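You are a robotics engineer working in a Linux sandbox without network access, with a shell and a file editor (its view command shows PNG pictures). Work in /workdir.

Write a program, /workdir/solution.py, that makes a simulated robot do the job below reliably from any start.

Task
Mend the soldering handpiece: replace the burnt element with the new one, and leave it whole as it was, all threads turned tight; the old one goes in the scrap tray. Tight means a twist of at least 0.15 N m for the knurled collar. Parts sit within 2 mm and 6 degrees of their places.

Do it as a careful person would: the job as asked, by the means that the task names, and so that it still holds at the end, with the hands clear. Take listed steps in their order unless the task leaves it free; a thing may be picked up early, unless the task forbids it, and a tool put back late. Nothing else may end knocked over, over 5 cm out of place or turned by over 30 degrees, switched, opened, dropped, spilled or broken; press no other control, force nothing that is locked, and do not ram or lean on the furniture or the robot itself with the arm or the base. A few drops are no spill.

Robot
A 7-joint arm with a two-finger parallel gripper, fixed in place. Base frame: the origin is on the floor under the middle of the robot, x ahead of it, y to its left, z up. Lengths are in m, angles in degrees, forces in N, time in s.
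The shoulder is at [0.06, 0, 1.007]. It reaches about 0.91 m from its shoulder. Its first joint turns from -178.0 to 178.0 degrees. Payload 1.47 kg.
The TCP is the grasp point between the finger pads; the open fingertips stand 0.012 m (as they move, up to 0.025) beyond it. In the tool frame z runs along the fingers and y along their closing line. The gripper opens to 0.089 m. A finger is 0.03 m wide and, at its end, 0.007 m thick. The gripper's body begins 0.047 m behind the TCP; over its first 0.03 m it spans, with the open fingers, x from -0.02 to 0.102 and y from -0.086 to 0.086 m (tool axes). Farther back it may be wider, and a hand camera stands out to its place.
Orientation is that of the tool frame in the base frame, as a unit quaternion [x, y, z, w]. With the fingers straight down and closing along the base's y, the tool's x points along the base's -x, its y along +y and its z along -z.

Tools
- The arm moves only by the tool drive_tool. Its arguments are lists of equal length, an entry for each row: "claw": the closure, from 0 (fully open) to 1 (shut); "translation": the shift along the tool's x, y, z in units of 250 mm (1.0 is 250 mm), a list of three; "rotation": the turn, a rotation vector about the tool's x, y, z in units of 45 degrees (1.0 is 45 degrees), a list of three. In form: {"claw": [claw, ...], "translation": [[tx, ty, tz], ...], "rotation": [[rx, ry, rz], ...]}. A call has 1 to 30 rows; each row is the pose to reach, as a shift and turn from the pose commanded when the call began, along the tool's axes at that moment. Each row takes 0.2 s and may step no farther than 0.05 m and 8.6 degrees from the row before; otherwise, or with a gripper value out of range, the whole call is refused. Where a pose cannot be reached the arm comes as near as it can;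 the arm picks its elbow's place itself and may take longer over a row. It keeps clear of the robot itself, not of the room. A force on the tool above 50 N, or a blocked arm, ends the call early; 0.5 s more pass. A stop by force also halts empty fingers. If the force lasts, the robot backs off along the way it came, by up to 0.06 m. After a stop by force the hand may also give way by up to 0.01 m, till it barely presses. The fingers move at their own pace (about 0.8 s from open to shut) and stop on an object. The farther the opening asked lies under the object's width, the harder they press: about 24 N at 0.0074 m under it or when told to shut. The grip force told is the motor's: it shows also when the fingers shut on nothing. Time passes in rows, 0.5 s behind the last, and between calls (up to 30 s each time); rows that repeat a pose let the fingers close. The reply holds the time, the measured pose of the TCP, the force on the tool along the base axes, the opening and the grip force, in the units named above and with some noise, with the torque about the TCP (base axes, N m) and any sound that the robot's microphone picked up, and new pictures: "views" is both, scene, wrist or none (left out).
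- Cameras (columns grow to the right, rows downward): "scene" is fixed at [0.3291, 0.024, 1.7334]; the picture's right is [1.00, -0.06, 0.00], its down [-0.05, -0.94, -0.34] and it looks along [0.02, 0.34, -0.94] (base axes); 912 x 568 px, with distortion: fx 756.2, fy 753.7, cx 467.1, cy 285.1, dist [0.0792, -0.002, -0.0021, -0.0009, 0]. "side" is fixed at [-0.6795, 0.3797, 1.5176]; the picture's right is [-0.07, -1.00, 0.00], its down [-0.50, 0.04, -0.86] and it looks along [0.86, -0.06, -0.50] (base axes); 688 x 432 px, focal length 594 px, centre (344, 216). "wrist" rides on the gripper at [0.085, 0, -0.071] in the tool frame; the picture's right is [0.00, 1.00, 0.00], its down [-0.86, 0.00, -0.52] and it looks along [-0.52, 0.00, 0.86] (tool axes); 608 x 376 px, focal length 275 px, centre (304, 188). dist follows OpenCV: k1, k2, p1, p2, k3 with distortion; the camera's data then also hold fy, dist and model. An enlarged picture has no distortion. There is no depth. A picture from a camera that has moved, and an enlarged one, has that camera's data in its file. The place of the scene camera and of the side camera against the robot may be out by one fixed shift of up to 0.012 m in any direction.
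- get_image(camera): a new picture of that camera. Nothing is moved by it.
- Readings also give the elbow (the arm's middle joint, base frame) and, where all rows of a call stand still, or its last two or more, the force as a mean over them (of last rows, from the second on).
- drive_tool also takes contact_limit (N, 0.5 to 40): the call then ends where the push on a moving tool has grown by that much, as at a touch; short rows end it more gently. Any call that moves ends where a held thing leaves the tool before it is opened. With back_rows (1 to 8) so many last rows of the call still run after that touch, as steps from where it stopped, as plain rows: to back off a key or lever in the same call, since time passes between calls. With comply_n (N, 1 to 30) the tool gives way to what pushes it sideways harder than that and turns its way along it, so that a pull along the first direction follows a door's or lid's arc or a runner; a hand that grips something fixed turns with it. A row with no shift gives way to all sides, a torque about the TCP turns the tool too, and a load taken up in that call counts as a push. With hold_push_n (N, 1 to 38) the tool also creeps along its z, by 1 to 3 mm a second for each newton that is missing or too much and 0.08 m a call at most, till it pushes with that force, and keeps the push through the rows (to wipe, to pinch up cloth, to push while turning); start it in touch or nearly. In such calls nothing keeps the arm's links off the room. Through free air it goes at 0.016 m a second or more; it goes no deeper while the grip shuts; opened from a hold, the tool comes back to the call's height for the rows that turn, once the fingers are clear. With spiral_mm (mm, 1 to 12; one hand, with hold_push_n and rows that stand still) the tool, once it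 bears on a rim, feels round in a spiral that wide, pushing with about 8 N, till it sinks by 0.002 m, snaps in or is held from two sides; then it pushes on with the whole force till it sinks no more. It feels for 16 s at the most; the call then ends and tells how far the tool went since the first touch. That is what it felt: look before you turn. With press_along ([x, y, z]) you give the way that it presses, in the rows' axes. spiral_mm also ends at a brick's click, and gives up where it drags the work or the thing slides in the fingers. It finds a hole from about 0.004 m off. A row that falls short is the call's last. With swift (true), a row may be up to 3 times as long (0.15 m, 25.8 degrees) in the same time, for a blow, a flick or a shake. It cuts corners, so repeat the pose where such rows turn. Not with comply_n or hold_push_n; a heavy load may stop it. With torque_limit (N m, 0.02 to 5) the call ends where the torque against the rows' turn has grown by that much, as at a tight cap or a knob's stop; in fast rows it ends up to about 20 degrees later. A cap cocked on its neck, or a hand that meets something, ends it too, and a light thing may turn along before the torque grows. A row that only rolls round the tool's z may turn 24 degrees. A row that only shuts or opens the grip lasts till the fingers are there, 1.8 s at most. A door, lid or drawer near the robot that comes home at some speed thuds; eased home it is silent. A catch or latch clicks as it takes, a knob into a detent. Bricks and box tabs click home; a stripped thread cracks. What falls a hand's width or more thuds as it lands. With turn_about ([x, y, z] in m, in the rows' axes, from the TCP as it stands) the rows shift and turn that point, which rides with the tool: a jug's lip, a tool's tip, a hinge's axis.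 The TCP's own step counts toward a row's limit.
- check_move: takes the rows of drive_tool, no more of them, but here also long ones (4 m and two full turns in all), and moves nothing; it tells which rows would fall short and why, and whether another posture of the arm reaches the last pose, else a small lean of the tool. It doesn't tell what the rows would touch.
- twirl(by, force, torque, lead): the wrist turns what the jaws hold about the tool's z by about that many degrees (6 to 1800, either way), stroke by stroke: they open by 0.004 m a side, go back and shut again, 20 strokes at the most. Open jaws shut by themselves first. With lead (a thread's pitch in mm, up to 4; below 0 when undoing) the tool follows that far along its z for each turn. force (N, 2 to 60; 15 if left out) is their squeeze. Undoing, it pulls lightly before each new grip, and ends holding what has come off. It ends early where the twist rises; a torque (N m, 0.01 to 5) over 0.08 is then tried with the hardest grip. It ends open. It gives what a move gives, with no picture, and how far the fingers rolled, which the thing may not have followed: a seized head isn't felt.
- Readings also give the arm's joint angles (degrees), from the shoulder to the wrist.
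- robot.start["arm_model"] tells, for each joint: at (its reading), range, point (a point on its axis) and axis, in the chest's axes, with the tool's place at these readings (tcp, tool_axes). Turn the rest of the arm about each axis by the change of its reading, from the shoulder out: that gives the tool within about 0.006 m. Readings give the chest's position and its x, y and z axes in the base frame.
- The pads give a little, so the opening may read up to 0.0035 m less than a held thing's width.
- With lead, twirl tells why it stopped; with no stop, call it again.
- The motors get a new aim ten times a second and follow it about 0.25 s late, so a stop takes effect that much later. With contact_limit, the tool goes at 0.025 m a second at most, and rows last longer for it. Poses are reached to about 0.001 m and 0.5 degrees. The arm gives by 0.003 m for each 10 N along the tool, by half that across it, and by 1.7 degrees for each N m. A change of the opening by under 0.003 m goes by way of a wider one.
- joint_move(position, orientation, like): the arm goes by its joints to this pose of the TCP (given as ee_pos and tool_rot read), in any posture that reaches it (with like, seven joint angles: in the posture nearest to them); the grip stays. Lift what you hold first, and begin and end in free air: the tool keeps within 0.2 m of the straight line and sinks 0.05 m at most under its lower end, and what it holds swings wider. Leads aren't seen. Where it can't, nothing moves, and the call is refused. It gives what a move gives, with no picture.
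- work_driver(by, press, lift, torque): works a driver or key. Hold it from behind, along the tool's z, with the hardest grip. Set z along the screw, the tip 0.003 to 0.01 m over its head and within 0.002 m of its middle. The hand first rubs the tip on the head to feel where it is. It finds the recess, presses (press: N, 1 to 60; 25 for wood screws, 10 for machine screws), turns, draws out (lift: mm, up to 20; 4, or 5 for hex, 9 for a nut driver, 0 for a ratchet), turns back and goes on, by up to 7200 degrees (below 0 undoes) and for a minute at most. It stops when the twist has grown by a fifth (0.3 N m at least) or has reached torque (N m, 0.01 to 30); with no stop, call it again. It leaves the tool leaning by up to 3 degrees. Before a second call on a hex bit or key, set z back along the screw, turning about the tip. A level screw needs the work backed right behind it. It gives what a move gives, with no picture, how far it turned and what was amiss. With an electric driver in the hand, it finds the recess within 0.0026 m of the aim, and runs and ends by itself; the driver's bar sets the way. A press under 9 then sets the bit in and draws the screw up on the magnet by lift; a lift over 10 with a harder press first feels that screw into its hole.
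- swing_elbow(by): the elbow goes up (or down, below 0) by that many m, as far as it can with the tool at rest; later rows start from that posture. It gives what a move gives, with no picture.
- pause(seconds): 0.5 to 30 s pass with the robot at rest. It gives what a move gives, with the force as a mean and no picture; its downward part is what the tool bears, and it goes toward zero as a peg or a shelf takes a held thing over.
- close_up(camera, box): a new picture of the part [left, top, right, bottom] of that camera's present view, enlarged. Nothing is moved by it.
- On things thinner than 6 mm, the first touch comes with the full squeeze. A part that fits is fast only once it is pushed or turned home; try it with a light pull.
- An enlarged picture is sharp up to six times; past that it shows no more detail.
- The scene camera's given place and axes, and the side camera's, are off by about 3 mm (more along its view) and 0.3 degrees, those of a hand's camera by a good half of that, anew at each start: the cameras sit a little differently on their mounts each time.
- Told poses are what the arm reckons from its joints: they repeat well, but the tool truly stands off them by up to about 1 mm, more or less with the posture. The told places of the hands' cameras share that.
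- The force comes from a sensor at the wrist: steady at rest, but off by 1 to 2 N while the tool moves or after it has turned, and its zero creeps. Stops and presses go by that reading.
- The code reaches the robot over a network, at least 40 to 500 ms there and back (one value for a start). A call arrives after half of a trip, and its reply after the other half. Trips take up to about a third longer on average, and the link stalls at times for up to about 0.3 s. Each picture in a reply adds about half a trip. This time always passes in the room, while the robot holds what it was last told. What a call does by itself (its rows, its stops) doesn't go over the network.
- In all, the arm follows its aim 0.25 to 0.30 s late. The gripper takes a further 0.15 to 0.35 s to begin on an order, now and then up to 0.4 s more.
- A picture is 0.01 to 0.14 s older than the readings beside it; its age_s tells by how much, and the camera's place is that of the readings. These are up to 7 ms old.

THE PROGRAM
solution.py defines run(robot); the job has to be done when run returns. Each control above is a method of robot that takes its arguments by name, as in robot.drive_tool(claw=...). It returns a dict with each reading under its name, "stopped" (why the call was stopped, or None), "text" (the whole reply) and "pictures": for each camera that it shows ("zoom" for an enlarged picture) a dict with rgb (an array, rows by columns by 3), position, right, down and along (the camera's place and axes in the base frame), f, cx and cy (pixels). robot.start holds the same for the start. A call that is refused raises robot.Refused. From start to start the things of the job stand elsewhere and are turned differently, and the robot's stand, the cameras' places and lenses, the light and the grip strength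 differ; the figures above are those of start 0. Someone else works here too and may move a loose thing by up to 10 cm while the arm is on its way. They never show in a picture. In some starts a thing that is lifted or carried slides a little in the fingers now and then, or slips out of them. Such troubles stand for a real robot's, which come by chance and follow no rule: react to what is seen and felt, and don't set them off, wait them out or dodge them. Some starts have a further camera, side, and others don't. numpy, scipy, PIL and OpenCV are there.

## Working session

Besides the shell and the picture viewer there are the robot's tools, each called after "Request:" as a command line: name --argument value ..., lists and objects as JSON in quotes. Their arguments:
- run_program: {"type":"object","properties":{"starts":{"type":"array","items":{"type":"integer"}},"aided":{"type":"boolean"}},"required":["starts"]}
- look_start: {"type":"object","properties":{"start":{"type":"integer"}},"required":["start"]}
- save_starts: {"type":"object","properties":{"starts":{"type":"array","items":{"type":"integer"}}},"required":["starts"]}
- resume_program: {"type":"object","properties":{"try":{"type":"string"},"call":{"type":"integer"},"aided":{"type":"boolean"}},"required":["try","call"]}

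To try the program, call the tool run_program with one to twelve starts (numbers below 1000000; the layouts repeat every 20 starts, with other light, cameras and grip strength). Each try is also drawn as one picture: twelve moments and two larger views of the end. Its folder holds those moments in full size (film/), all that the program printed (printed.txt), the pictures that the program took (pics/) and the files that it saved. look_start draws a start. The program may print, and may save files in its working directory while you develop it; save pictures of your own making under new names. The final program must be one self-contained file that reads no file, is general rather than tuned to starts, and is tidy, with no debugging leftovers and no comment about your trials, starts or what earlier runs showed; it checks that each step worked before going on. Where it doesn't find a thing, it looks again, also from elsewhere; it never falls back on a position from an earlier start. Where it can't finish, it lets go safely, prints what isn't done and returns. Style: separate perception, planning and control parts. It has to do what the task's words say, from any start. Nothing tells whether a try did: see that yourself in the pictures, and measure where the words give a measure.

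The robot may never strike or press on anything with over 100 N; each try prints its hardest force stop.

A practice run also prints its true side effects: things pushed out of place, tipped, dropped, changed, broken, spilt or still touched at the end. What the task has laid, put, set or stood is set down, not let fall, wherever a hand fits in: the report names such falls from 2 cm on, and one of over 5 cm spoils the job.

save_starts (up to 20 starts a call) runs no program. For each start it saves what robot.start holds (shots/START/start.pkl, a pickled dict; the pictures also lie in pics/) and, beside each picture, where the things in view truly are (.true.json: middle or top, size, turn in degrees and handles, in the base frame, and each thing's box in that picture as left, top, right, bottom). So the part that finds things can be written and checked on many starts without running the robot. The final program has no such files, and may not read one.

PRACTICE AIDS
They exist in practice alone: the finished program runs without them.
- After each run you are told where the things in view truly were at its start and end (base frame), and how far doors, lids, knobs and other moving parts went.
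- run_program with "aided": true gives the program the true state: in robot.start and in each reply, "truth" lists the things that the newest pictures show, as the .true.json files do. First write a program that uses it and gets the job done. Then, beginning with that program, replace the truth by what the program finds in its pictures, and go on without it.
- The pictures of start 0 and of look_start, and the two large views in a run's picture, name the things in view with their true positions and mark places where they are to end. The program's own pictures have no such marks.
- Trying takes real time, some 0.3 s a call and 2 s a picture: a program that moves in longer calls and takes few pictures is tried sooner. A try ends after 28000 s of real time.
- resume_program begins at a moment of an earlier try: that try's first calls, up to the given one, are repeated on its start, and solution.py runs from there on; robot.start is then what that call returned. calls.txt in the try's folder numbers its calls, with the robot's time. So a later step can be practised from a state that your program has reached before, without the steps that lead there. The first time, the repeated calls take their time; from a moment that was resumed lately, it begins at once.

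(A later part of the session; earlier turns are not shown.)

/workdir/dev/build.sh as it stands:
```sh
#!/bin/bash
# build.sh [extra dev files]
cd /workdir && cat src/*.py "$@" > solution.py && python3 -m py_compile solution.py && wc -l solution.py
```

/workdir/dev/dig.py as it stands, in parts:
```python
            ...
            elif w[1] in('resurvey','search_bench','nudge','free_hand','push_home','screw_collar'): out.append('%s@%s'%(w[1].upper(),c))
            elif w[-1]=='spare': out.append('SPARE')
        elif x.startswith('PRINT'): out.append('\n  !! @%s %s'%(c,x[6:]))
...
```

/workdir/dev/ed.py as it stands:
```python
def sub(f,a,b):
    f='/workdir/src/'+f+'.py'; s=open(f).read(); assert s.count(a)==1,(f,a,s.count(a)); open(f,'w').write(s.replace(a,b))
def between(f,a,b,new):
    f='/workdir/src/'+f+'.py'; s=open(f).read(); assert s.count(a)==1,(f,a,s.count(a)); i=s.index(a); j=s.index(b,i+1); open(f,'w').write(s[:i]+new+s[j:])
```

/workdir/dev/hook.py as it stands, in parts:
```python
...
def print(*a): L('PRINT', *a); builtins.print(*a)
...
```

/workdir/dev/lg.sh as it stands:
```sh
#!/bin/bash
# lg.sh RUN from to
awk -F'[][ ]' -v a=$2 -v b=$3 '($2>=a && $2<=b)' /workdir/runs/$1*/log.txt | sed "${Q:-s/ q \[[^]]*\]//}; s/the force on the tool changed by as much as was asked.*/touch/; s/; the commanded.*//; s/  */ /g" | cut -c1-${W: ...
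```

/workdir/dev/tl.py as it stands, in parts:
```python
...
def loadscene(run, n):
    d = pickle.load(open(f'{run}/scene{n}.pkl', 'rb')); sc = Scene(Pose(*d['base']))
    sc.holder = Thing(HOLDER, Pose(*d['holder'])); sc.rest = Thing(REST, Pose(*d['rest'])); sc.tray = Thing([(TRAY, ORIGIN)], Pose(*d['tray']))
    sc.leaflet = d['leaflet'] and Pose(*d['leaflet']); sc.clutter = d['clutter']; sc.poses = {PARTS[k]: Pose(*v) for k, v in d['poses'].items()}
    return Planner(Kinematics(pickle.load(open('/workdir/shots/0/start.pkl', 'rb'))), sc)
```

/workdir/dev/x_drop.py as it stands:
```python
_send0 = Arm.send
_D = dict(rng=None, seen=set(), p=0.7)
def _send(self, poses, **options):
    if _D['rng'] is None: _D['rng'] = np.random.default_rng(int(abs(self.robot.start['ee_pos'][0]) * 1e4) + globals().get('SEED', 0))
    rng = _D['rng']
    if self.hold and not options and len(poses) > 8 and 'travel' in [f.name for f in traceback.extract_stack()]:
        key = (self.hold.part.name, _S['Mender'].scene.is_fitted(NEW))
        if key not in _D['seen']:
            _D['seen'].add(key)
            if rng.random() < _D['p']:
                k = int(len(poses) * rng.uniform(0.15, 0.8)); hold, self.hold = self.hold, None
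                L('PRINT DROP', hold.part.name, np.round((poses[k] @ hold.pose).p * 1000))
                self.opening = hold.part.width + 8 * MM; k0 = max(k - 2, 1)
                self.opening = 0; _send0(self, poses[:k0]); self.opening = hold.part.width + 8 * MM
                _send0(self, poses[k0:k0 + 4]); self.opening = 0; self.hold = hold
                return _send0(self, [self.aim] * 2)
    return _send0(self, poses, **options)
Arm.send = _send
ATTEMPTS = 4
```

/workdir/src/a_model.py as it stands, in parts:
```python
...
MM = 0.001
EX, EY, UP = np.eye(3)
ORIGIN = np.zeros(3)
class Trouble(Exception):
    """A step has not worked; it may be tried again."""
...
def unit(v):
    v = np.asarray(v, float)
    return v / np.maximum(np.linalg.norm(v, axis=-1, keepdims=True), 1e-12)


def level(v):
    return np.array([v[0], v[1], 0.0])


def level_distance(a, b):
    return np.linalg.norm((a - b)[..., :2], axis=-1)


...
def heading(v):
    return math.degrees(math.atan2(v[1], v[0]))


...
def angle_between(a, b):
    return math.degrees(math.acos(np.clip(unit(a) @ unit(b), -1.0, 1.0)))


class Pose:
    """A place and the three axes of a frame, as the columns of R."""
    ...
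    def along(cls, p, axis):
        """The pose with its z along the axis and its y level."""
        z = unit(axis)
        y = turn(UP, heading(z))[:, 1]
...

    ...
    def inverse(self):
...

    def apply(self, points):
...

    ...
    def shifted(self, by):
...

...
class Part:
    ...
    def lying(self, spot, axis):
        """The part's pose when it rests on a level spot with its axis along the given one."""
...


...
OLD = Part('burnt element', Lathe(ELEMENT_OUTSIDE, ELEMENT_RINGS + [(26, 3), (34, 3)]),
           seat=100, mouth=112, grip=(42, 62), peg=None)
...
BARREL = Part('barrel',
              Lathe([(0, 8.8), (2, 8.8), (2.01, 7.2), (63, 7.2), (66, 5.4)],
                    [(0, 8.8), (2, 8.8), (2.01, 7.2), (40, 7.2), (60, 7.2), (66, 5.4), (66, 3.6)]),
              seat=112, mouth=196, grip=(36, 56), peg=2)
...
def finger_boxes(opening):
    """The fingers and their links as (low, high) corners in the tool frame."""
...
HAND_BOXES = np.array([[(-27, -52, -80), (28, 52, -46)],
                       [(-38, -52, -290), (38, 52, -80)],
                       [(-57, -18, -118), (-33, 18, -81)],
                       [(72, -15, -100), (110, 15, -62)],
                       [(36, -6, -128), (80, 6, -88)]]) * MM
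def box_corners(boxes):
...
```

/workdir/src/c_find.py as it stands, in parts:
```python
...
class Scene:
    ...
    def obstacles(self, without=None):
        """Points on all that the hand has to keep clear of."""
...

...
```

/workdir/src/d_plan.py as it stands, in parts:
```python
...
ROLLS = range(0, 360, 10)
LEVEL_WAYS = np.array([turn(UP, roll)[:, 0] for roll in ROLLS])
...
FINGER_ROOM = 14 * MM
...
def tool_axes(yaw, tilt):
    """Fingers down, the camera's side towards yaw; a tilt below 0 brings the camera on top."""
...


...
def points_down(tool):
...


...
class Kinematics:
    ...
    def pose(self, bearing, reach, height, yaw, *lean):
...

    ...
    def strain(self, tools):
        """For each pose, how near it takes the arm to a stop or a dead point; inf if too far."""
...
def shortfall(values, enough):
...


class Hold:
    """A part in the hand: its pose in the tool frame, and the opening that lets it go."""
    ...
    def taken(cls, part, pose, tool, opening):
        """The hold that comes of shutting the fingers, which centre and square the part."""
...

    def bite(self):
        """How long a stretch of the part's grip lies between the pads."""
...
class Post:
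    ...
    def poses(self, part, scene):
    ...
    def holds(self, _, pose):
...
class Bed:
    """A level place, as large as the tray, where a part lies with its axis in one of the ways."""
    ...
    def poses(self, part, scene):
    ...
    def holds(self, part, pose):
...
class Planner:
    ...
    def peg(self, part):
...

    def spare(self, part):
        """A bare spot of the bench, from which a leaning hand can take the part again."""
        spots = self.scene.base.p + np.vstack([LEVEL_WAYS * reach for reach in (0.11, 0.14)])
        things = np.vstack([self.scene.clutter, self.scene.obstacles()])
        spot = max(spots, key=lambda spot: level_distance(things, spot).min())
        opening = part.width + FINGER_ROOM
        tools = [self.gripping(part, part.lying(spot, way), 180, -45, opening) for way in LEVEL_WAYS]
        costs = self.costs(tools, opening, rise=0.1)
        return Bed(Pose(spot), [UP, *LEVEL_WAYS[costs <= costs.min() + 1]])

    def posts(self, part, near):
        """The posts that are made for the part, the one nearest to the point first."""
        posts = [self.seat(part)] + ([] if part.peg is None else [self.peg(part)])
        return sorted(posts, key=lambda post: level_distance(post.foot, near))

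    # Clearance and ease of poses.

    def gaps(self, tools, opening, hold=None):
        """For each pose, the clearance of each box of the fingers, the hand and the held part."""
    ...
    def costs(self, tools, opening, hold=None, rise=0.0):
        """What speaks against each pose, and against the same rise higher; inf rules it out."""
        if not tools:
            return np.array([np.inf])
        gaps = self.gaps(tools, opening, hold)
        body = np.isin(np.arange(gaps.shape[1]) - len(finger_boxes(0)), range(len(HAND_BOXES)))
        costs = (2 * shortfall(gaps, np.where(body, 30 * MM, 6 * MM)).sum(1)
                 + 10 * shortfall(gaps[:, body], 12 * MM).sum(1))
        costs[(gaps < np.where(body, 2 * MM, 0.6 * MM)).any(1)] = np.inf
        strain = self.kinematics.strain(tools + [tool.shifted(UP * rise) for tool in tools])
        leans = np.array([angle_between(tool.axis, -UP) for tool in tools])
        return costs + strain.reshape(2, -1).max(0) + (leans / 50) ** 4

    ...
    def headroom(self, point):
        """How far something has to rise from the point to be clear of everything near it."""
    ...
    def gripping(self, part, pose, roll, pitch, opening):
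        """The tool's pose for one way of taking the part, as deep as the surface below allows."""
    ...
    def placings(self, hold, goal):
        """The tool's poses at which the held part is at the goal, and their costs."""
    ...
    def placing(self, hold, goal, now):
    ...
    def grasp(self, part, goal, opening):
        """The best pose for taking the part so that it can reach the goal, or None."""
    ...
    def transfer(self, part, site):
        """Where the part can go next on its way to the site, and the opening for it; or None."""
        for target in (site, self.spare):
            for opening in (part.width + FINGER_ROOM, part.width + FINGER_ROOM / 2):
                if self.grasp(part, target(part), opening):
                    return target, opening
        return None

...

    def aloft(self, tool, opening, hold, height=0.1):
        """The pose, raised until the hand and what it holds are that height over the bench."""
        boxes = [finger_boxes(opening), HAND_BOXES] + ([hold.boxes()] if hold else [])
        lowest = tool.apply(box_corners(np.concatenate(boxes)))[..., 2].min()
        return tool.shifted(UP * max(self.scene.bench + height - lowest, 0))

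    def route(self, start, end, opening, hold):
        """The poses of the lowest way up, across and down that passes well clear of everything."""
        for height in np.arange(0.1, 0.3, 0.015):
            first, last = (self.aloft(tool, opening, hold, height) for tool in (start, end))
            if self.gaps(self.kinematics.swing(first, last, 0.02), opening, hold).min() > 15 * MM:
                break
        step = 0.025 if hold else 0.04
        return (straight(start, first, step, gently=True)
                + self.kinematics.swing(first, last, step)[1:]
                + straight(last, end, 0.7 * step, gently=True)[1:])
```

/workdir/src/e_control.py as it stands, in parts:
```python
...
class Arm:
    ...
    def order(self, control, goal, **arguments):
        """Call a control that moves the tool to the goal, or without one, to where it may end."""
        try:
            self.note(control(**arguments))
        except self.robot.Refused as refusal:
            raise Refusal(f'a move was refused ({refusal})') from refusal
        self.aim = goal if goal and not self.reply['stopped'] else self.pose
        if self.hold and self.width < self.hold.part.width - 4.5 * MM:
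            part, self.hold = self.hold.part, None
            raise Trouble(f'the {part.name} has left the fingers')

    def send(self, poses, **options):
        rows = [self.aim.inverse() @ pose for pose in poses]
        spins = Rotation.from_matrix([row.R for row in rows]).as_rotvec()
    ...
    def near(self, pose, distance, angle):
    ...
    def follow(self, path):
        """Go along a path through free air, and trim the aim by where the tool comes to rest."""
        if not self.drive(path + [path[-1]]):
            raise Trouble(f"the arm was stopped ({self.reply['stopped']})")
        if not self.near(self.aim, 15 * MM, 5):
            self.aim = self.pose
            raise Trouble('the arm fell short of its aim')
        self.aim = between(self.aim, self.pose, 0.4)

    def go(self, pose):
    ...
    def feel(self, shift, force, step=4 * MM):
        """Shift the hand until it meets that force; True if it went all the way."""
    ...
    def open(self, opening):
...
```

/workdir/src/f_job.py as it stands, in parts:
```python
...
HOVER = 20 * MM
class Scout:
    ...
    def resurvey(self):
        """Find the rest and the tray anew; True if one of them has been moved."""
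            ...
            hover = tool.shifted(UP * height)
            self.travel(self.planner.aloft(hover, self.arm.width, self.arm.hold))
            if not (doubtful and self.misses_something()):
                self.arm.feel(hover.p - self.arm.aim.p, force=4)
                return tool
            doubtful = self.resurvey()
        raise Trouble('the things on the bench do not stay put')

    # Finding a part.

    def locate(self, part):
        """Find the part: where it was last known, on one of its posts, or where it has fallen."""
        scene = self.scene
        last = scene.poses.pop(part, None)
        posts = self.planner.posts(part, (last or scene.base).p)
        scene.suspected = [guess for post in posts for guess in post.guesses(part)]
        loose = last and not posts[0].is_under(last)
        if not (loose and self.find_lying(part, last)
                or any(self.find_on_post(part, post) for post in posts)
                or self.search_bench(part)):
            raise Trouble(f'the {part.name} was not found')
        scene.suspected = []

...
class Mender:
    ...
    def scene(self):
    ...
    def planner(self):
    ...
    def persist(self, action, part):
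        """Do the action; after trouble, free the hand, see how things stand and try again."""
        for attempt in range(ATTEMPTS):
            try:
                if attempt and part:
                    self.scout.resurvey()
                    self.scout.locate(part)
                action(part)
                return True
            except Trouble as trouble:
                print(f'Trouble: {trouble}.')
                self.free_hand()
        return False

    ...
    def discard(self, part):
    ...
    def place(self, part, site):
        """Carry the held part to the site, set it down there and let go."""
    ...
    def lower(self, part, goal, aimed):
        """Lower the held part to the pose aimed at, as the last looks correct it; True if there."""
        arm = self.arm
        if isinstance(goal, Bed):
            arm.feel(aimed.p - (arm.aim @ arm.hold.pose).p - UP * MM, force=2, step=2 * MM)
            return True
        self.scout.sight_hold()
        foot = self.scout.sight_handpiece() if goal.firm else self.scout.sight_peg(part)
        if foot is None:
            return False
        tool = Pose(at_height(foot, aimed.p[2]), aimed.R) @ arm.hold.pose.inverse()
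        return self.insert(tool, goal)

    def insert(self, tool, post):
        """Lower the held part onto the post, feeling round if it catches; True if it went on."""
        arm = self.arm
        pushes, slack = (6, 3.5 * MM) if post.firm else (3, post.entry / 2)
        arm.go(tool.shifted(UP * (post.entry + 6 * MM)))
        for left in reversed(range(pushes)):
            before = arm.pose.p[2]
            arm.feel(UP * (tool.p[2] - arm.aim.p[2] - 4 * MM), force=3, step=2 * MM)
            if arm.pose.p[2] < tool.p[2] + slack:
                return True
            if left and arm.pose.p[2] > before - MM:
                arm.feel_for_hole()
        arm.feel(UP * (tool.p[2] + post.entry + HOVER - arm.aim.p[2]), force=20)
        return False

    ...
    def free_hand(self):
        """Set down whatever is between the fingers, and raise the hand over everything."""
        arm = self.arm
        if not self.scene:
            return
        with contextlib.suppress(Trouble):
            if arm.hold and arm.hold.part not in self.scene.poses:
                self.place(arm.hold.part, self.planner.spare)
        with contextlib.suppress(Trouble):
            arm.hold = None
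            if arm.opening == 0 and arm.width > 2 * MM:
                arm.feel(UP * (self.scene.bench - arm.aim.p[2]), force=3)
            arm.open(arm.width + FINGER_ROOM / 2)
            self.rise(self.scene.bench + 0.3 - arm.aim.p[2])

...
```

View /workdir/m.png

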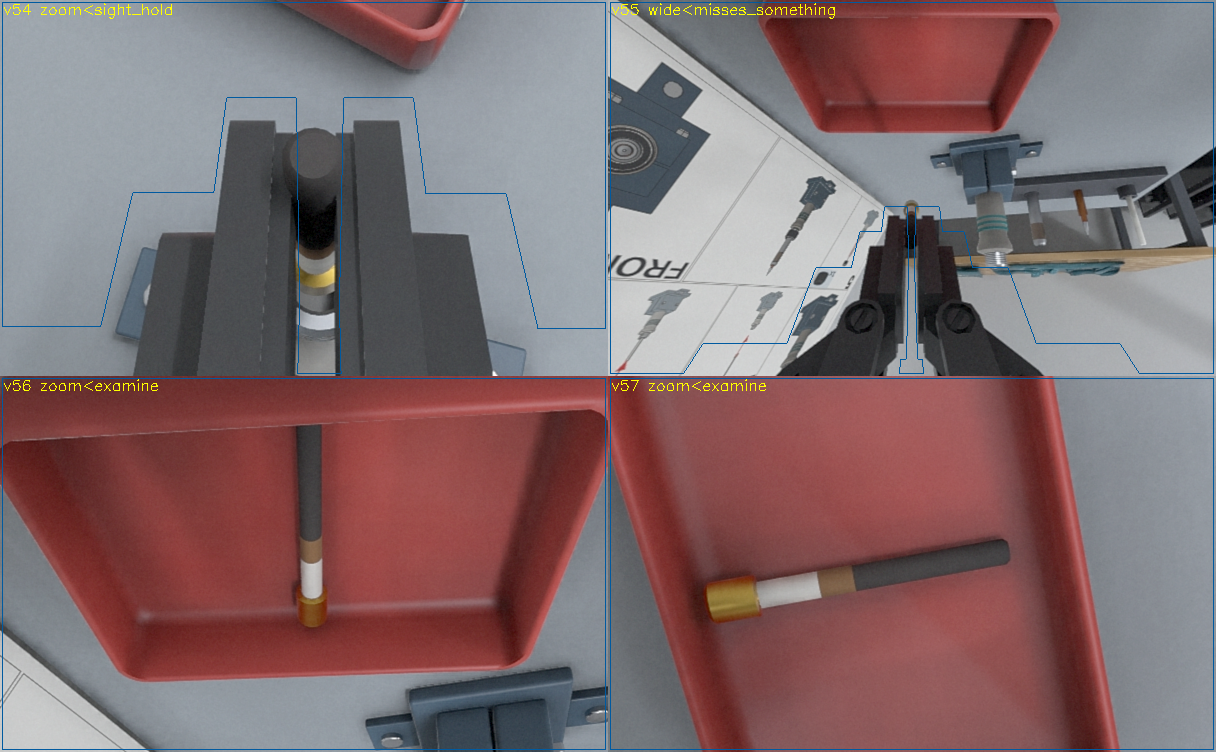

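```bash
cd /workdir && cat > dev/u11.py <<'E'
exec(open('/workdir/dev/tl.py').read())
run='/workdir/runs/019_start31'
for n in (230,268,343,521):
    P=loadscene(run,n); part=BARREL; sc=P.scene; pose=sc.poses[part]
    print(n,'pose',pose.p,heading(pose.axis),'leaflet',sc.leaflet.p,heading(sc.leaflet.R[:,0]),'peg',P.peg(part).foot)
    b=P.spare(part); print(' spare',b.pose.p,[round(heading(w)) for w in b.ways[1:]])
    opening = part.width + FINGER_ROOM
    for roll,pitch in((180,-45),(0,45),(180,-60),(0,60),(0,-45)):
        tools = [P.gripping(part, part.lying(b.pose.p, way), roll, pitch, opening) for way in LEVEL_WAYS]
        print('  ',roll,pitch,'down',points_down(tools[0]),'cam z %.2f'%tools[0].R[2,0],P.costs(tools, opening, rise=0.1).round(1))
    frame = Pose.along(ORIGIN, pose.axis)
    for pitch in range(-66,67,6):
        rolls = [r for r in ROLLS if points_down(frame @ Pose(ORIGIN, tool_axes(r, pitch)))]
        if not rolls: continue
        tools = [P.gripping(part, pose, roll, pitch, opening) for roll in rolls]
        costs = P.costs(tools, opening, rise=P.headroom(pose.p))
        hold = Hold.taken(part, pose, tools[costs.argmin()], opening)
        print('   pitch',pitch,rolls,costs.min().round(1),'bite',hold.bite(),'place',P.placings(hold,P.peg(part))[1].min().round(1))
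E
python3 dev/u11.py
```

```text
230 pose [0.49 0.39 0.75] 61.74072935610299 leaflet [0.52 0.53 0.74] 43.720739875505586 peg [0.31 0.48 0.75]
 spare [0.55 0.37 0.74] [0, 10, 20, 30, 40, 50, 60, 70, 80, 90, 100, 110, 120, 130, 140, 150, 160, 170, 180, -170, -160, -150, -140, -130, -120, -110, -100, -90, -80, -70, -60, -50, -40, -30, -20, -10]
   180 -45 down False cam z 0.71 [inf inf inf inf inf inf inf inf inf inf inf inf inf inf inf inf inf inf inf inf inf inf inf inf inf inf inf inf inf inf inf inf inf inf inf inf]
   0 45 down False cam z -0.71 [inf inf inf inf inf inf inf inf inf inf inf inf inf inf inf inf inf inf inf inf inf inf inf inf inf inf inf inf inf inf inf inf inf inf inf inf]
   180 -60 down False cam z 0.50 [inf inf inf inf inf inf inf inf inf inf inf inf inf inf inf inf inf inf inf inf inf inf inf inf inf inf inf inf inf inf inf inf inf inf inf inf]
   0 60 down False cam z -0.50 [inf inf inf inf inf inf inf inf inf inf inf inf inf inf inf inf inf inf inf inf inf inf inf inf inf inf inf inf inf inf inf inf inf inf inf inf]
   0 -45 down True cam z -0.71 [inf inf inf inf inf inf inf inf inf inf inf inf inf inf inf inf inf inf inf inf inf inf inf inf inf inf inf inf inf inf inf inf inf inf inf inf]
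   pitch -66 [0] inf bite 0.0115 place inf
   pitch -60 [0] inf bite 0.01 place 3.2
   pitch -54 [0] inf bite 0.009000000000000001 place 2.4
   pitch -48 [0] inf bite 0.0085 place 1.8
   pitch -42 [0] inf bite 0.008 place 1.4
   pitch -36 [0] inf bite 0.0085 place 1.0
   pitch -30 [0] inf bite 0.0095 place 0.7
   pitch 30 [180] inf bite 0.0095 place 0.2
   pitch 36 [180] inf bite 0.0085 place 0.4
   pitch 42 [180] inf bite 0.008 place 0.6
   pitch 48 [180] inf bite 0.0085 place 1.1
   pitch 54 [180] inf bite 0.009000000000000001 place 2.7
   pitch 60 [180] inf bite 0.01 place inf
   pitch 66 [180] inf bite 0.0115 place inf
268 pose [0.55 0.34 0.75] 89.9782004625378 leaflet [0.52 0.53 0.74] 43.720739875505586 peg [0.31 0.47 0.75]
 spare [0.34 0.37 0.74] [0, 10, 20, 30, 40, 50, 60, 70, 80, 90, 100, 110, 120, 130, 140, 150, 160, 170, 180, -170, -160, -150, -140, -130, -120, -110, -100, -90, -80, -70, -60, -50, -40, -30, -20, -10]
   180 -45 down False cam z 0.71 [inf inf inf inf inf inf inf inf inf inf inf inf inf inf inf inf inf inf inf inf inf inf inf inf inf inf inf inf inf inf inf inf inf inf inf inf]
   0 45 down False cam z -0.71 [inf inf inf inf inf inf inf inf inf inf inf inf inf inf inf inf inf inf inf inf inf inf inf inf inf inf inf inf inf inf inf inf inf inf inf inf]
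   180 -60 down False cam z 0.50 [inf inf inf inf inf inf inf inf inf inf inf inf inf inf inf inf inf inf inf inf inf inf inf inf inf inf inf inf inf inf inf inf inf inf inf inf]
   0 60 down False cam z -0.50 [inf inf inf inf inf inf inf inf inf inf inf inf inf inf inf inf inf inf inf inf inf inf inf inf inf inf inf inf inf inf inf inf inf inf inf inf]
   0 -45 down True cam z -0.71 [inf inf inf inf inf inf inf inf inf inf inf inf inf inf inf inf inf inf inf inf inf inf inf inf inf inf inf inf inf inf inf inf inf inf inf inf]
   pitch -66 [0] inf bite 0.0125 place inf
   pitch -60 [0] inf bite 0.0105 place 3.2
   pitch -54 [0] inf bite 0.009000000000000001 place 2.4
   pitch -48 [0] inf bite 0.009000000000000001 place 1.8
   pitch -42 [0] inf bite 0.009000000000000001 place 1.4
   pitch -36 [0] inf bite 0.0095 place 1.0
   pitch 36 [180] inf bite 0.0095 place 0.4
   pitch 42 [180] inf bite 0.009000000000000001 place 0.6
   pitch 48 [180] inf bite 0.009000000000000001 place 1.1
   pitch 54 [180] inf bite 0.009000000000000001 place 2.7
   pitch 60 [180] inf bite 0.0105 place inf
   pitch 66 [180] 4.2 bite 0.0125 place inf
343 pose [0.55 0.34 0.75] 90.11231472125394 leaflet [0.52 0.53 0.74] 43.720739875505586 peg [0.31 0.48 0.75]
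 spare [0.34 0.37 0.74] [0, 10, 20, 30, 40, 50, 60, 70, 80, 90, 100, 110, 120, 130, 140, 150, 160, 170, 180, -170, -160, -150, -140, -130, -120, -110, -100, -90, -80, -70, -60, -50, -40, -30, -20, -10]
   180 -45 down False cam z 0.71 [inf inf inf inf inf inf inf inf inf inf inf inf inf inf inf inf inf inf inf inf inf inf inf inf inf inf inf inf inf inf inf inf inf inf inf inf]
   0 45 down False cam z -0.71 [inf inf inf inf inf inf inf inf inf inf inf inf inf inf inf inf inf inf inf inf inf inf inf inf inf inf inf inf inf inf inf inf inf inf inf inf]
   180 -60 down False cam z 0.50 [inf inf inf inf inf inf inf inf inf inf inf inf inf inf inf inf inf inf inf inf inf inf inf inf inf inf inf inf inf inf inf inf inf inf inf inf]
   0 60 down False cam z -0.50 [inf inf inf inf inf inf inf inf inf inf inf inf inf inf inf inf inf inf inf inf inf inf inf inf inf inf inf inf inf inf inf inf inf inf inf inf]
   0 -45 down True cam z -0.71 [inf inf inf inf inf inf inf inf inf inf inf inf inf inf inf inf inf inf inf inf inf inf inf inf inf inf inf inf inf inf inf inf inf inf inf inf]
   pitch -66 [0] inf bite 0.0115 place inf
   pitch -60 [0] inf bite 0.01 place 3.2
   pitch -54 [0] inf bite 0.009000000000000001 place 2.4
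   pitch -48 [0] inf bite 0.0085 place 1.8
   pitch -42 [0] inf bite 0.0085 place 1.4
   pitch -36 [0] inf bite 0.0085 place 1.0
   pitch 36 [180] inf bite 0.0085 place 0.4
   pitch 42 [180] inf bite 0.0085 place 0.6
   pitch 48 [180] inf bite 0.0085 place 1.1
   pitch 54 [180] inf bite 0.009000000000000001 place 2.8
   pitch 60 [180] inf bite 0.01 place inf
   pitch 66 [180] 4.2 bite 0.0115 place inf
521 pose [0.56 0.34 0.75] 99.86912633858765 leaflet [0.52 0.53 0.74] 43.720739875505586 peg [0.31 0.48 0.75]
 spare [0.34 0.37 0.74] [0, 10, 20, 30, 40, 50, 60, 70, 80, 90, 100, 110, 120, 130, 140, 150, 160, 170, 180, -170, -160, -150, -140, -130, -120, -110, -100, -90, -80, -70, -60, -50, -40, -30, -20, -10]
   180 -45 down False cam z 0.71 [inf inf inf inf inf inf inf inf inf inf inf inf inf inf inf inf inf inf inf inf inf inf inf inf inf inf inf inf inf inf inf inf inf inf inf inf]
   0 45 down False cam z -0.71 [inf inf inf inf inf inf inf inf inf inf inf inf inf inf inf inf inf inf inf inf inf inf inf inf inf inf inf inf inf inf inf inf inf inf inf inf]
   180 -60 down False cam z 0.50 [inf inf inf inf inf inf inf inf inf inf inf inf inf inf inf inf inf inf inf inf inf inf inf inf inf inf inf inf inf inf inf inf inf inf inf inf]
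   0 60 down False cam z -0.50 [inf inf inf inf inf inf inf inf inf inf inf inf inf inf inf inf inf inf inf inf inf inf inf inf inf inf inf inf inf inf inf inf inf inf inf inf]
   0 -45 down True cam z -0.71 [inf inf inf inf inf inf inf inf inf inf inf inf inf inf inf inf inf inf inf inf inf inf inf inf inf inf inf inf inf inf inf inf inf inf inf inf]
   pitch -66 [0] 7.3 bite 0.013000000000000001 place inf
   pitch -60 [0] inf bite 0.011 place 3.2
   pitch -54 [0] inf bite 0.01 place 2.4
   pitch -48 [0] inf bite 0.0095 place 1.8
   pitch -42 [0] inf bite 0.009000000000000001 place 1.4
   pitch -36 [0] inf bite 0.01 place 1.0
   pitch -30 [0] inf bite 0.0105 place 0.7
   pitch 30 [180] inf bite 0.0105 place 0.2
   pitch 36 [180] inf bite 0.01 place 0.4
   pitch 42 [180] inf bite 0.009000000000000001 place 0.6
   pitch 48 [180] inf bite 0.0095 place 1.1
   pitch 54 [180] 6.1 bite 0.01 place 2.7
   pitch 60 [180] 4.3 bite 0.011 place inf
   pitch 66 [180] 3.4 bite 0.013000000000000001 place inf
```

```bash
cd /workdir && Q='s/x^//' W=260 bash dev/lg.sh 019_start31 521 546 | grep -v 'FIT'; for r in runs/01[689]_*; do grep -B3 -A1 'feel_for_hole' $r/log.txt | sed 's/ q \[[^]]*\]//; s/: the force on.*//; s/  */ /g' | cut -c1-150 | sed "s/^/${r: -11} /"; done
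```

```text
[521 1268s] >> take barrel peg 
[522 1270s] open<take 2 tip [556.1 368.1 838.9] F [-0.3, -0.2, -0.1] Mz -0.01 w 0.0288 q [40 40 -9 76 14 70 47] 
[523 1275s] travel<approach 17 tip [549.3 374. 864.1] F [0.1, 0.8, -0.5] Mz -0.02 w 0.0288 q [ 60 65 -30 37 -4 101 121] 
[525 1276s] feel<approach 1 tip [549.3 374. 864.1] F [0.1, 0.0, 0.0] Mz -0.01 w 0.0288 q [ 60 65 -30 37 -4 101 121] 
[527 1278s] go<reach_down 3 tip [549.3 374. 864.1] F [0.0, -0.2, 0.2] Mz 0.0 w 0.0288 q [ 60 65 -30 37 -4 101 121] 
[528 1285s] feel<reach_down 29 tip [549.6 374.4 750.4] F [-0.2, 0.0, 0.0] Mz 0.01 w 0.0288 q [ 60 72 -28 45 -3 89 126] 
[529 1287s] open<grip 2 tip [549.6 374.4 750.6] F [-0.1, -0.3, 0.4] Mz 0.01 w 0.0132 q [ 61 72 -28 45 -3 89 126] 
[529 1287s] >> lift barrel
[530 1289s] lift<bring 5 tip [549.9 374.5 762.7] F [0.0, 0.6, -0.6] Mz -0.01 w 0.0132 q [ 61 70 -28 45 -3 90 125] 
[530 1289s] >> place barrel peg
[532 1292s] travel<approach 30 tip [548.4 373.7 894.5] F [0.2, 0.1, -0.2] Mz -0.01 w 0.0132 q [ 57 68 -30 26 -4 109 119] out of reach, approached as far as the arm can: row 9 (row 9: the arm is stretched; short by 0.023 m and 0.0 degrees)
[533 1293s] travel<approach 30 tip [547.1 375.5 894.6] F [-0.2, 0.5, -1.0] Mz 0.01 w 0.0132 q [ 57 68 -30 26 -4 109 118] out of reach, approached as far as the arm can: row 1 (row 1: the arm is stretched; short by 0.003 m and 2.0 degrees)
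[534 1294s] travel<approach 22 tip [546.1 376. 895. ] F [-0.4, 0.5, 0.4] Mz 0.01 w 0.0132 q [ 58 69 -32 26 -2 109 116] out of reach, approached as far as the arm can: row 1 (row 1: the arm is stretched; short by 0.004 m and 2.0 degrees)
[534 1294s] PRINT Trouble: the arm fell short of its aim.
[534 1294s] >> free_hand
[534 1294s] >> place barrel spare
[536 1298s] travel<approach 7 tip [547.9 374.3 859.5] F [0.5, 0.5, -0.1] Mz -0.06 w 0.0132 q [ 69 56 -36 60 -4 85 114] 
[538 1303s] feel<approach 22 tip [548.5 374.8 772.2] F [-0.6, 0.2, -0.3] Mz 0.04 w 0.0132 q [ 69 62 -34 64 -3 77 118] 
[539 1306s] feel<lower 11 tip [548.1 374.7 751.3] F [-0.4, -0.1, -0.5] Mz 0.04 w 0.0132 q [ 68 64 -33 64 -3 75 119] 
[540 1308s] open<release 2 tip [548.1 374.6 751.3] F [-0.2, 0.1, -0.1] Mz 0.01 w 0.0284 q [ 68 64 -33 64 -3 75 119] 
[541 1310s] go<rise 10 tip [547.9 375.1 861.1] F [-0.4, 0.0, -0.4] Mz 0.03 w 0.0284 q [ 69 56 -35 60 -5 86 114] 
[542 1312s] open<free_hand 2 tip [547.9 375. 861. ] F [-0.4, 0.2, -0.1] Mz 0.02 w 0.0356 q [ 69 56 -35 60 -5 86 114] 
[543 1315s] go<rise 13 tip [547.7 374. 998.5] F [0.2, 0.2, -0.1] Mz -0.02 w 0.0356 q [ 57 64 -34 18 -5 114 106] out of reach, approached as far as the arm can: row 11 (row 11: the arm is stretched; short by 0.012 m and 0.0 degrees)
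[543 1315s] >> resurvey
[544 1321s] travel<overviews 25 tip [390.3 397.3 997.1] F [0.5, -0.6, -0.1] Mz 0.05 w 0.0356 q [ 82 -13 -30 129 -11 38 8] 
[546 1324s] travel<overviews 11 tip [279.7 530.1 996.4] F [0.4, -0.4, -0.1] Mz 0.04 w 0.0356 q [ 87 1 -17 116 -12 41 28] 
016_start24 [215 517s] go<insert 3 tip [189.6 521.4 789.5] F [-0.2, 0.0, -0.1] Mz 0.0 w 0.0099 
016_start24 [216 519s] feel<insert 14 tip [189.6 521.1 780.9] F [-0.1, -0.1, -0.1] Mz 0.0 w 0.0099 stopped in row 7
016_start24 [217 521s] feel<insert 9 tip [189.6 521.3 780.8] F [0.4, 0.1, -0.6] Mz 0.01 w 0.0099 stopped in row 3
016_start24 [218 540s] feel_for_hole<insert 10 tip [183.1 518.4 766.8] F [0.1, -2.2, 3.5] Mz -0.01 w 0.0099 
016_start24 [219 541s] feel<insert 2 tip [183.3 518.5 766.8] F [0.2, -2.4, 1.9] Mz 0.0 w 0.0099 stopped in row 2
016_start24 --
016_start24 [242 586s] go<insert 3 tip [185.7 520.4 788.5] F [0.0, 0.0, -0.1] Mz 0.0 w 0.0099 
016_start24 [243 587s] feel<insert 13 tip [185.1 520.7 782.3] F [0.3, -0.1, 0.3] Mz 0.0 w 0.0099 stopped in row 5
016_start24 [244 589s] feel<insert 10 tip [185.1 520.7 782.3] F [0.1, 0.0, 0.4] Mz -0.01 w 0.0099 stopped in row 3
016_start24 [245 595s] feel_for_hole<insert 10 tip [182.5 518.8 766.3] F [0.0, 0.0, 0.4] Mz 0.01 w 0.0099 stopped in row 10: it sank and bears again, or is held f
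016_start24 [246 597s] feel<insert 2 tip [182.5 518.8 766.3] F [0.2, -0.2, 0.6] Mz 0.0 w 0.0099 stopped in row 2
016_start24 --
016_start24 [290 691s] go<insert 3 tip [288.4 442.8 900.7] F [0.0, 0.0, -0.2] Mz 0.01 w 0.0061 
016_start24 [291 693s] feel<insert 11 tip [287.9 442.2 893. ] F [-0.2, -0.4, -0.1] Mz 0.01 w 0.0061 stopped in row 6
016_start24 [292 694s] feel<insert 8 tip [287.9 442.4 893.4] F [0.1, -0.1, 0.3] Mz 0.0 w 0.0061 stopped in row 3
016_start24 [293 697s] feel_for_hole<insert 10 tip [287.3 442.6 882.9] F [-0.3, -0.1, 0.3] Mz 0.0 w 0.0061 stopped in row 10: it sank and bears again, or is held 
016_start24 [294 699s] feel<insert 3 tip [287.3 442.6 882.9] F [-0.3, 0.1, 0.5] Mz -0.01 w 0.0061 stopped in row 3
016_start24 --
016_start24 [375 864s] go<insert 3 tip [289.2 439.1 953.3] F [0.2, 0.0, 0.0] Mz -0.02 w 0.0275 
016_start24 [376 870s] feel<insert 30 tip [288.6 439.7 916.4] F [0.1, -0.2, 0.5] Mz -0.02 w 0.0275 stopped in row 21
016_start24 [377 871s] feel<insert 30 tip [288.7 439.7 916.4] F [-0.1, -0.4, 0.4] Mz 0.02 w 0.0275 stopped in row 3
016_start24 [378 884s] feel_for_hole<insert 10 tip [289.2 437.6 863.1] F [-0.2, 0.1, 0.4] Mz 0.04 w 0.0272 stopped in row 10: it sank and bears again, or is held 
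016_start24 [379 885s] feel<insert 3 tip [289.2 437.7 863.1] F [-0.3, 0.0, 0.4] Mz 0.03 w 0.0272 stopped in row 3
016_start26 [340 895s] go<insert 3 tip [394.8 549.1 952.9] F [0.0, 0.1, -0.3] Mz -0.01 w 0.0271 
016_start26 [341 900s] feel<insert 30 tip [395.3 549.2 916. ] F [-0.2, 0.1, -0.3] Mz 0.0 w 0.0271 stopped in row 21
016_start26 [342 902s] feel<insert 29 tip [395.4 549.6 916.4] F [-0.1, -0.1, 0.2] Mz 0.0 w 0.0271 stopped in row 3
016_start26 [343 914s] feel_for_hole<insert 10 tip [395.2 548.2 862.3] F [0.2, 0.3, 0.5] Mz -0.01 w 0.0269 stopped in row 10: it sank and bears again, or is held 
016_start26 [344 916s] feel<insert 2 tip [395.2 548.2 862.3] F [0.1, 0.0, 0.7] Mz 0.0 w 0.0269 stopped in row 2
016_start27 [268 600s] go<insert 3 tip [429.3 443.3 900.4] F [0.2, 0.1, -0.3] Mz 0.0 w 0.0061 
016_start27 [269 602s] feel<insert 12 tip [428.6 442.7 892.2] F [-0.7, -0.4, 0.5] Mz 0.0 w 0.0061 stopped in row 7
016_start27 [270 604s] feel<insert 8 tip [428.6 442.7 892.2] F [-0.3, -0.3, 0.0] Mz 0.0 w 0.0061 stopped in row 3
016_start27 [271 607s] feel_for_hole<insert 10 tip [428.3 442.4 881.9] F [-0.3, 0.2, -0.1] Mz -0.01 w 0.0055 stopped in row 10: it sank and bears again, or is hel
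016_start27 [272 609s] feel<insert 3 tip [428.3 442.4 881.9] F [0.1, 0.0, 0.3] Mz -0.01 w 0.0061 stopped in row 3
018_start42 [597 1379s] go<insert 3 tip [463. 477.6 931.5] F [0.2, 0.2, 0.1] Mz 0.0 w 0.0101 
018_start42 [598 1381s] feel<insert 20 tip [463.8 477.5 922.9] F [-0.5, -1.0, 0.1] Mz 0.0 w 0.0101 stopped in row 7
018_start42 [599 1382s] feel<insert 16 tip [463.9 477.5 922.5] F [-0.2, -0.3, -0.3] Mz 0.01 w 0.0101 stopped in row 3
018_start42 [600 1398s] feel_for_hole<insert 10 tip [463.9 476.8 896.5] F [-0.3, 0.9, 0.7] Mz 0.0 w 0.0097 stopped in row 10: it sank and bears again, or is held 
018_start42 [601 1399s] feel<insert 2 tip [464.1 477. 896.5] F [-1.3, -0.3, 0.7] Mz -0.01 w 0.0097 stopped in row 2
018_start48 [385 840s] go<insert 3 tip [358.6 442.3 897.4] F [0.0, -0.3, 0.0] Mz 0.0 w 0.0061 
018_start48 [386 842s] feel<insert 12 tip [358.3 442.4 888.7] F [-0.9, -0.1, 0.2] Mz 0.0 w 0.0061 stopped in row 7
018_start48 [387 843s] feel<insert 7 tip [358.3 442.5 888.7] F [-0.3, 0.1, 0.2] Mz 0.0 w 0.0061 stopped in row 3
018_start48 [388 846s] feel_for_hole<insert 10 tip [357.8 442.4 878.8] F [0.2, 0.2, -0.2] Mz -0.01 w 0.0061 stopped in row 10: it sank and bears again, or is held
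018_start48 [389 848s] feel<insert 2 tip [357.8 442.4 878.8] F [-0.5, -0.1, 0.3] Mz 0.0 w 0.0061 stopped in row 2
018_start48 --
018_start48 [424 909s] go<insert 3 tip [358.9 442. 931. ] F [-0.2, 0.1, -0.2] Mz 0.0 w 0.0097 
018_start48 [425 910s] feel<insert 20 tip [358.5 442.4 923.5] F [-0.3, -0.1, 0.0] Mz 0.0 w 0.0097 stopped in row 6
018_start48 [426 912s] feel<insert 16 tip [358.3 442.5 923.1] F [-1.2, -0.3, -0.3] Mz -0.01 w 0.0097 stopped in row 3
018_start48 [427 917s] feel_for_hole<insert 10 tip [357.6 442.3 896.2] F [-0.6, -0.1, 0.8] Mz -0.01 w 0.0097 stopped in row 10: it sank and bears again, or is hel
018_start48 [428 919s] feel<insert 2 tip [357.5 442.3 896.2] F [-0.3, 0.2, 0.7] Mz -0.01 w 0.0097 stopped in row 2
019_start25 [356 756s] go<insert 3 tip [357.3 513.4 978.9] F [-0.1, 0.2, -0.1] Mz 0.0 w 0.0133 
019_start25 [357 761s] feel<insert 30 tip [358. 513.7 945. ] F [0.0, 0.1, 0.2] Mz -0.01 w 0.0133 stopped in row 20
019_start25 [358 762s] feel<insert 30 tip [357.9 513.8 945. ] F [0.0, -0.1, 0.6] Mz 0.0 w 0.0133 stopped in row 3
019_start25 [359 770s] feel_for_hole<insert 10 tip [358.6 513.7 889. ] F [-0.4, -0.3, 0.7] Mz 0.01 w 0.0133 stopped in row 10: it sank and bears again, or is held
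019_start25 [360 771s] feel<insert 3 tip [358.6 513.7 889. ] F [-0.2, -0.2, 0.3] Mz -0.01 w 0.0133 stopped in row 3
019_start28 [181 416s] go<insert 3 tip [241.1 506.5 814.1] F [0.0, 0.0, -0.1] Mz 0.0 w 0.0133 
019_start28 [182 418s] feel<insert 16 tip [241. 506. 805.7] F [0.0, 0.3, -0.4] Mz 0.0 w 0.0133 stopped in row 7
019_start28 [183 419s] feel<insert 11 tip [241.1 506.2 805.4] F [-0.1, 0.0, -0.4] Mz 0.0 w 0.0133 stopped in row 2
019_start28 [184 439s] feel_for_hole<insert 10 tip [235.4 509.5 787.7] F [-2.1, -1.9, 3.8] Mz 0.0 w 0.0133 
019_start28 [185 440s] feel<insert 2 tip [235.4 509.6 787.7] F [-1.6, -1.4, 2.1] Mz -0.01 w 0.0133 stopped in row 2
019_start28 --
019_start28 [258 593s] go<insert 3 tip [192.7 477.1 787.4] F [0.3, 0.1, -0.3] Mz 0.01 w 0.0095 
019_start28 [259 595s] feel<insert 13 tip [192.1 477.5 779.7] F [-0.4, -0.1, -0.3] Mz 0.0 w 0.0095 stopped in row 6
019_start28 [260 596s] feel<insert 10 tip [192.2 477.7 780. ] F [-0.1, -0.2, 0.2] Mz 0.0 w 0.0095 stopped in row 2
019_start28 [261 601s] feel_for_hole<insert 10 tip [192.9 476.1 765.5] F [0.2, -0.2, 0.7] Mz 0.01 w 0.0095 stopped in row 10: it sank and bears again, or is held 
019_start28 [262 602s] feel<insert 2 tip [192.9 476.3 765.5] F [0.0, 0.0, 0.3] Mz 0.0 w 0.0095 stopped in row 2
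019_start28 --
019_start28 [415 924s] go<insert 3 tip [357.7 439.9 953.7] F [-0.3, -0.4, 0.1] Mz 0.02 w 0.0269 
019_start28 [416 929s] feel<insert 30 tip [358.1 440.6 916.3] F [0.1, 0.2, 1.1] Mz -0.04 w 0.0269 stopped in row 21
019_start28 [417 930s] feel<insert 30 tip [358. 440.8 916.3] F [-0.1, -0.2, 0.4] Mz 0.02 w 0.0269 stopped in row 3
019_start28 [418 941s] feel_for_hole<insert 10 tip [359.2 439.3 862.1] F [-0.3, 0.0, 0.6] Mz 0.03 w 0.0269 stopped in row 10: it sank and bears again, or is held 
019_start28 [419 942s] feel<insert 2 tip [359.1 439.3 862.2] F [0.2, 0.2, 0.6] Mz -0.03 w 0.0269 stopped in row 2
019_start32 [354 788s] feel<insert 30 tip [431.7 513.6 920.4] F [0.0, -0.1, 0.4] Mz 0.01 w 0.0273 stopped in row 20
019_start32 [355 789s] feel<insert 30 tip [431.6 513.6 917.4] F [-0.2, -0.3, 0.5] Mz 0.01 w 0.0273 stopped in row 4
019_start32 [356 790s] feel<insert 30 tip [431.4 513.5 917.3] F [0.1, -0.1, 0.7] Mz 0.01 w 0.0273 stopped in row 3
019_start32 [357 801s] feel_for_hole<insert 10 tip [430.8 513.4 862.8] F [0.0, 0.8, 0.6] Mz 0.01 w 0.0273 stopped in row 10: it sank and bears again, or is held f
019_start32 [358 802s] feel<insert 2 tip [430.8 513.4 862.8] F [-0.1, 0.4, 0.4] Mz 0.01 w 0.0273 stopped in row 2
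```

```bash
cd /workdir && python3 - <<'E'
exec(open('dev/ed.py').read())
between('d_plan','    def spare(self, part):','    def posts(self, part, near):','''    def spare(self, part):
        """A site on a bare spot of the bench, from which a leaning hand can take the part again."""
        spots = self.scene.base.p + np.vstack([LEVEL_WAYS * reach for reach in (0.11, 0.14)])
        things = np.vstack([self.scene.clutter, self.scene.obstacles()])
        room = np.array([level_distance(things, spot).min() for spot in spots])
        opening, choices = part.width + FINGER_ROOM, []
        for k in np.argsort(-room)[:6]:
            lying = [part.lying(spots[k], way) for way in LEVEL_WAYS]
            tools = [self.gripping(part, pose, 180, 42, opening) for pose in lying]
            costs = self.costs(tools, opening, rise=0.15)
            ways = [UP, *LEVEL_WAYS[costs <= costs.min() + 1]]
            choices.append((min(costs.min(), 9) - room[k] / 0.01, Bed(Pose(spots[k]), ways)))
        bed = min(choices, key=lambda choice: choice[0])[1]
        return lambda _: bed

''')
sub('d_plan','''        for target in (site, self.spare):
            for opening in (part.width + FINGER_ROOM, part.width + FINGER_ROOM / 2):
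''','''        for direct in (True, False):
            target = site if direct else self.spare(part)
            for opening in (part.width + FINGER_ROOM, part.width + FINGER_ROOM / 2):
''')
sub('f_job','self.place(arm.hold.part, self.planner.spare)','self.place(arm.hold.part, self.planner.spare(arm.hold.part))')
between('d_plan','        body = np.isin(np.arange(gaps.shape[1])','        strain = self.kinematics.strain(tools +','''        fingers, body, held = np.hsplit(gaps, np.cumsum([len(finger_boxes(0)), len(HAND_BOXES)]))
        wishes = ((fingers, 6, 2), (body, 30, 2), (body, 12, 10), (held, 18, 8))
        costs = sum(weight * shortfall(have, want * MM).sum(1) for have, want, weight in wishes)
        costs[(gaps.min(1) < 0.6 * MM) | (body.min(1) < 2 * MM)] = np.inf
''')
between('d_plan','    def aloft(self, tool, opening, hold, height=0.1):','    def route(self, start, end','''    def aloft(self, tool, opening, hold, height=0.1):
        """The pose, raised until the hand and what it holds are that height over the bench, and
        drawn in if the arm does not reach there."""
        boxes = [finger_boxes(opening), HAND_BOXES] + ([hold.boxes()] if hold else [])
        lowest = tool.apply(box_corners(np.concatenate(boxes)))[..., 2].min()
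        rise = max(self.scene.bench + height - lowest, 0)
        inward = unit(level(self.kinematics.shoulder - tool.p))
        tools = [tool.shifted(rise * (UP + slant * inward)) for slant in np.linspace(0, 0.6, 7)]
        return tools[np.isfinite(self.kinematics.strain(tools)).argmax()]

''')
sub('e_control','''            raise Trouble(f'the {part.name} has left the fingers')
''','''            raise Trouble(f'the {part.name} has left the fingers')
        if short:
            raise Trouble('the arm fell short of its aim')
''')
sub('e_control','''        self.aim = goal if goal and not self.reply['stopped'] else self.pose
''','''        ran_through = goal and not self.reply['stopped']
        short = ran_through and not self.near(goal, 15 * MM, 6)
        self.aim = goal if ran_through and not short else self.pose
''')
sub('e_control','''        if not self.near(self.aim, 15 * MM, 5):
            self.aim = self.pose
            raise Trouble('the arm fell short of its aim')
''','')
sub('f_job','''            arm.feel(aimed.p - (arm.aim @ arm.hold.pose).p - UP * MM, force=2, step=2 * MM)
            return True
''','''            return self.lay(aimed @ arm.hold.pose.inverse())
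''')
sub('f_job','''    def insert(self, tool, post):''','''    def lay(self, tool):
        """Lower the held part until it touches; True if that is about where it should."""
        arm, above = self.arm, self.arm.aim
        for force in (2, 4):
            arm.feel(tool.p - arm.aim.p - UP * MM, force, step=2 * MM)
            if arm.pose.p[2] < tool.p[2] + 8 * MM:
                return True
        arm.go(above.shifted(UP * HOVER))
        return False

    def insert(self, tool, post):''')
sub('f_job','''                if attempt and part:
                    self.scout.resurvey()
                    self.scout.locate(part)
''','''                if attempt and part:
                    self.scout.take_stock(part)
''')
sub('f_job','''        self.scout.resurvey()
        self.scout.locate(part)
        self.discard(part)
''','''        self.scout.take_stock(part)
        self.discard(part)
''')
sub('f_job','''            self.scout.locate(part)
        raise Trouble(f'the {part.name} does not get to its place')
''','''            self.scout.locate(part)
            if not site(part).holds(part, self.scene.poses[part]):
                self.scout.take_stock(part)
        raise Trouble(f'the {part.name} does not get to its place')
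''')
sub('f_job','''    # Finding a part.

''','''    # Finding a part.

    def take_stock(self, part):
        self.resurvey()
        self.locate(part)

''')
E
grep -h 'tip' runs/019_*/log.txt | grep -c . ; python3 - <<'E'
exec(open('/workdir/dev/tl.py').read())
for run,ns,part in (('019_start31',(230,268,343,521),BARREL),):
  for n in ns:
    P=loadscene('/workdir/runs/'+run,n); sc=P.scene
    for k in range(4):
        t0=time.time(); tr=P.transfer(part,P.peg)
        if not tr: print('none'); break
        tool=P.grasp(part,tr[0](part),tr[1]); hold=Hold.taken(part,sc.poses[part],tool,tr[1]); del sc.poses[part]
        pl=P.placing(hold,tr[0](part),tool); sc.poses[part]=pl@hold.pose
        print(n,k,tr[0]==P.peg,sc.poses[part].p,sc.poses[part].axis,'lean %.0f %.0f'%(angle_between(tool.axis,-UP),angle_between(pl.axis,-UP)),P.kinematics.strain([tool,pl]),'%.1fs'%(time.time()-t0))
        if tr[0]==P.peg: break
for run,n in (('019_start25',233),('019_start28',267),('019_start31',610),('019_start32',194)):
    P=loadscene('/workdir/runs/'+run,n); sc=P.scene; part=OLD
    tr=P.transfer(part,P.scrap);tool=P.grasp(part,tr[0](part),tr[1]); hold=Hold.taken(part,sc.poses[part],tool,tr[1]); del sc.poses[part]
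    pl=P.placing(hold,tr[0](part),tool); print(run,'lean %.0f %.0f'%(angle_between(tool.axis,-UP),angle_between(pl.axis,-UP)),P.kinematics.strain([tool,pl]),(P.gaps([pl],hold.opening,hold)*1000).round(), angle_between((pl@hold.pose).axis,sc.tray.pose.R[:,0]))
E
```

```text
1770
230 0 False [0.52 0.39 0.75] [ 0.77 -0.64  0.  ] lean 11 12 [0.01 0.17] 2.3s
230 1 True [0.31 0.48 0.75] [-0.  0.  1.] lean 48 42 [1.15 0.13] 1.6s
268 0 False [0.36 0.34 0.75] [-0.34  0.94  0.  ] lean 1 0 [0.01 0.02] 2.9s
268 1 True [0.31 0.47 0.75] [-0. -0.  1.] lean 42 48 [1.65 0.16] 1.9s
343 0 False [0.36 0.34 0.75] [-0.5   0.87  0.  ] lean 2 0 [0.01 0.04] 2.5s
343 1 True [0.31 0.48 0.75] [-0. -0.  1.] lean 42 48 [1.42 0.18] 2.2s
521 0 True [0.31 0.48 0.75] [ 0. -0.  1.] lean 37 54 [1.64 0.24] 1.7s
019_start25 lean 54 36 [0.81 0.95] [[ 1.  5.  4. 24.  1. 14. 13. 24. 27. 24. 40. 20. 40. 23. 29. 30. 23.]] 159.96019232177719
019_start28 lean 54 36 [0.88 0.  ] [[ 1. 14.  6. 24.  1. 14.  6. 24. 28. 40. 40. 20. 40. 22. 36. 36. 22.]] 0.2653390148170448
019_start31 lean 54 36 [0.82 0.02] [[ 1. 14.  7. 24.  1. 14.  6. 24. 28. 40. 40. 20. 40. 22. 36. 36. 22.]] 1.0946113365109622
019_start32 lean 60 30 [0.87 0.78] [[ 1.  9.  6. 21.  1. 15. 16. 26. 24. 26. 40. 33. 40. 22. 32. 32. 22.]] 166.55478500551692
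```

```bash
cd /workdir && sed -i "s/elif w\[-1\]=='spare'/elif w[-1] in ('spare','<lambda>')/" dev/dig.py && bash dev/build.sh dev/hook.py dev/x_drop.py
```

```text
2099 solution.py
```

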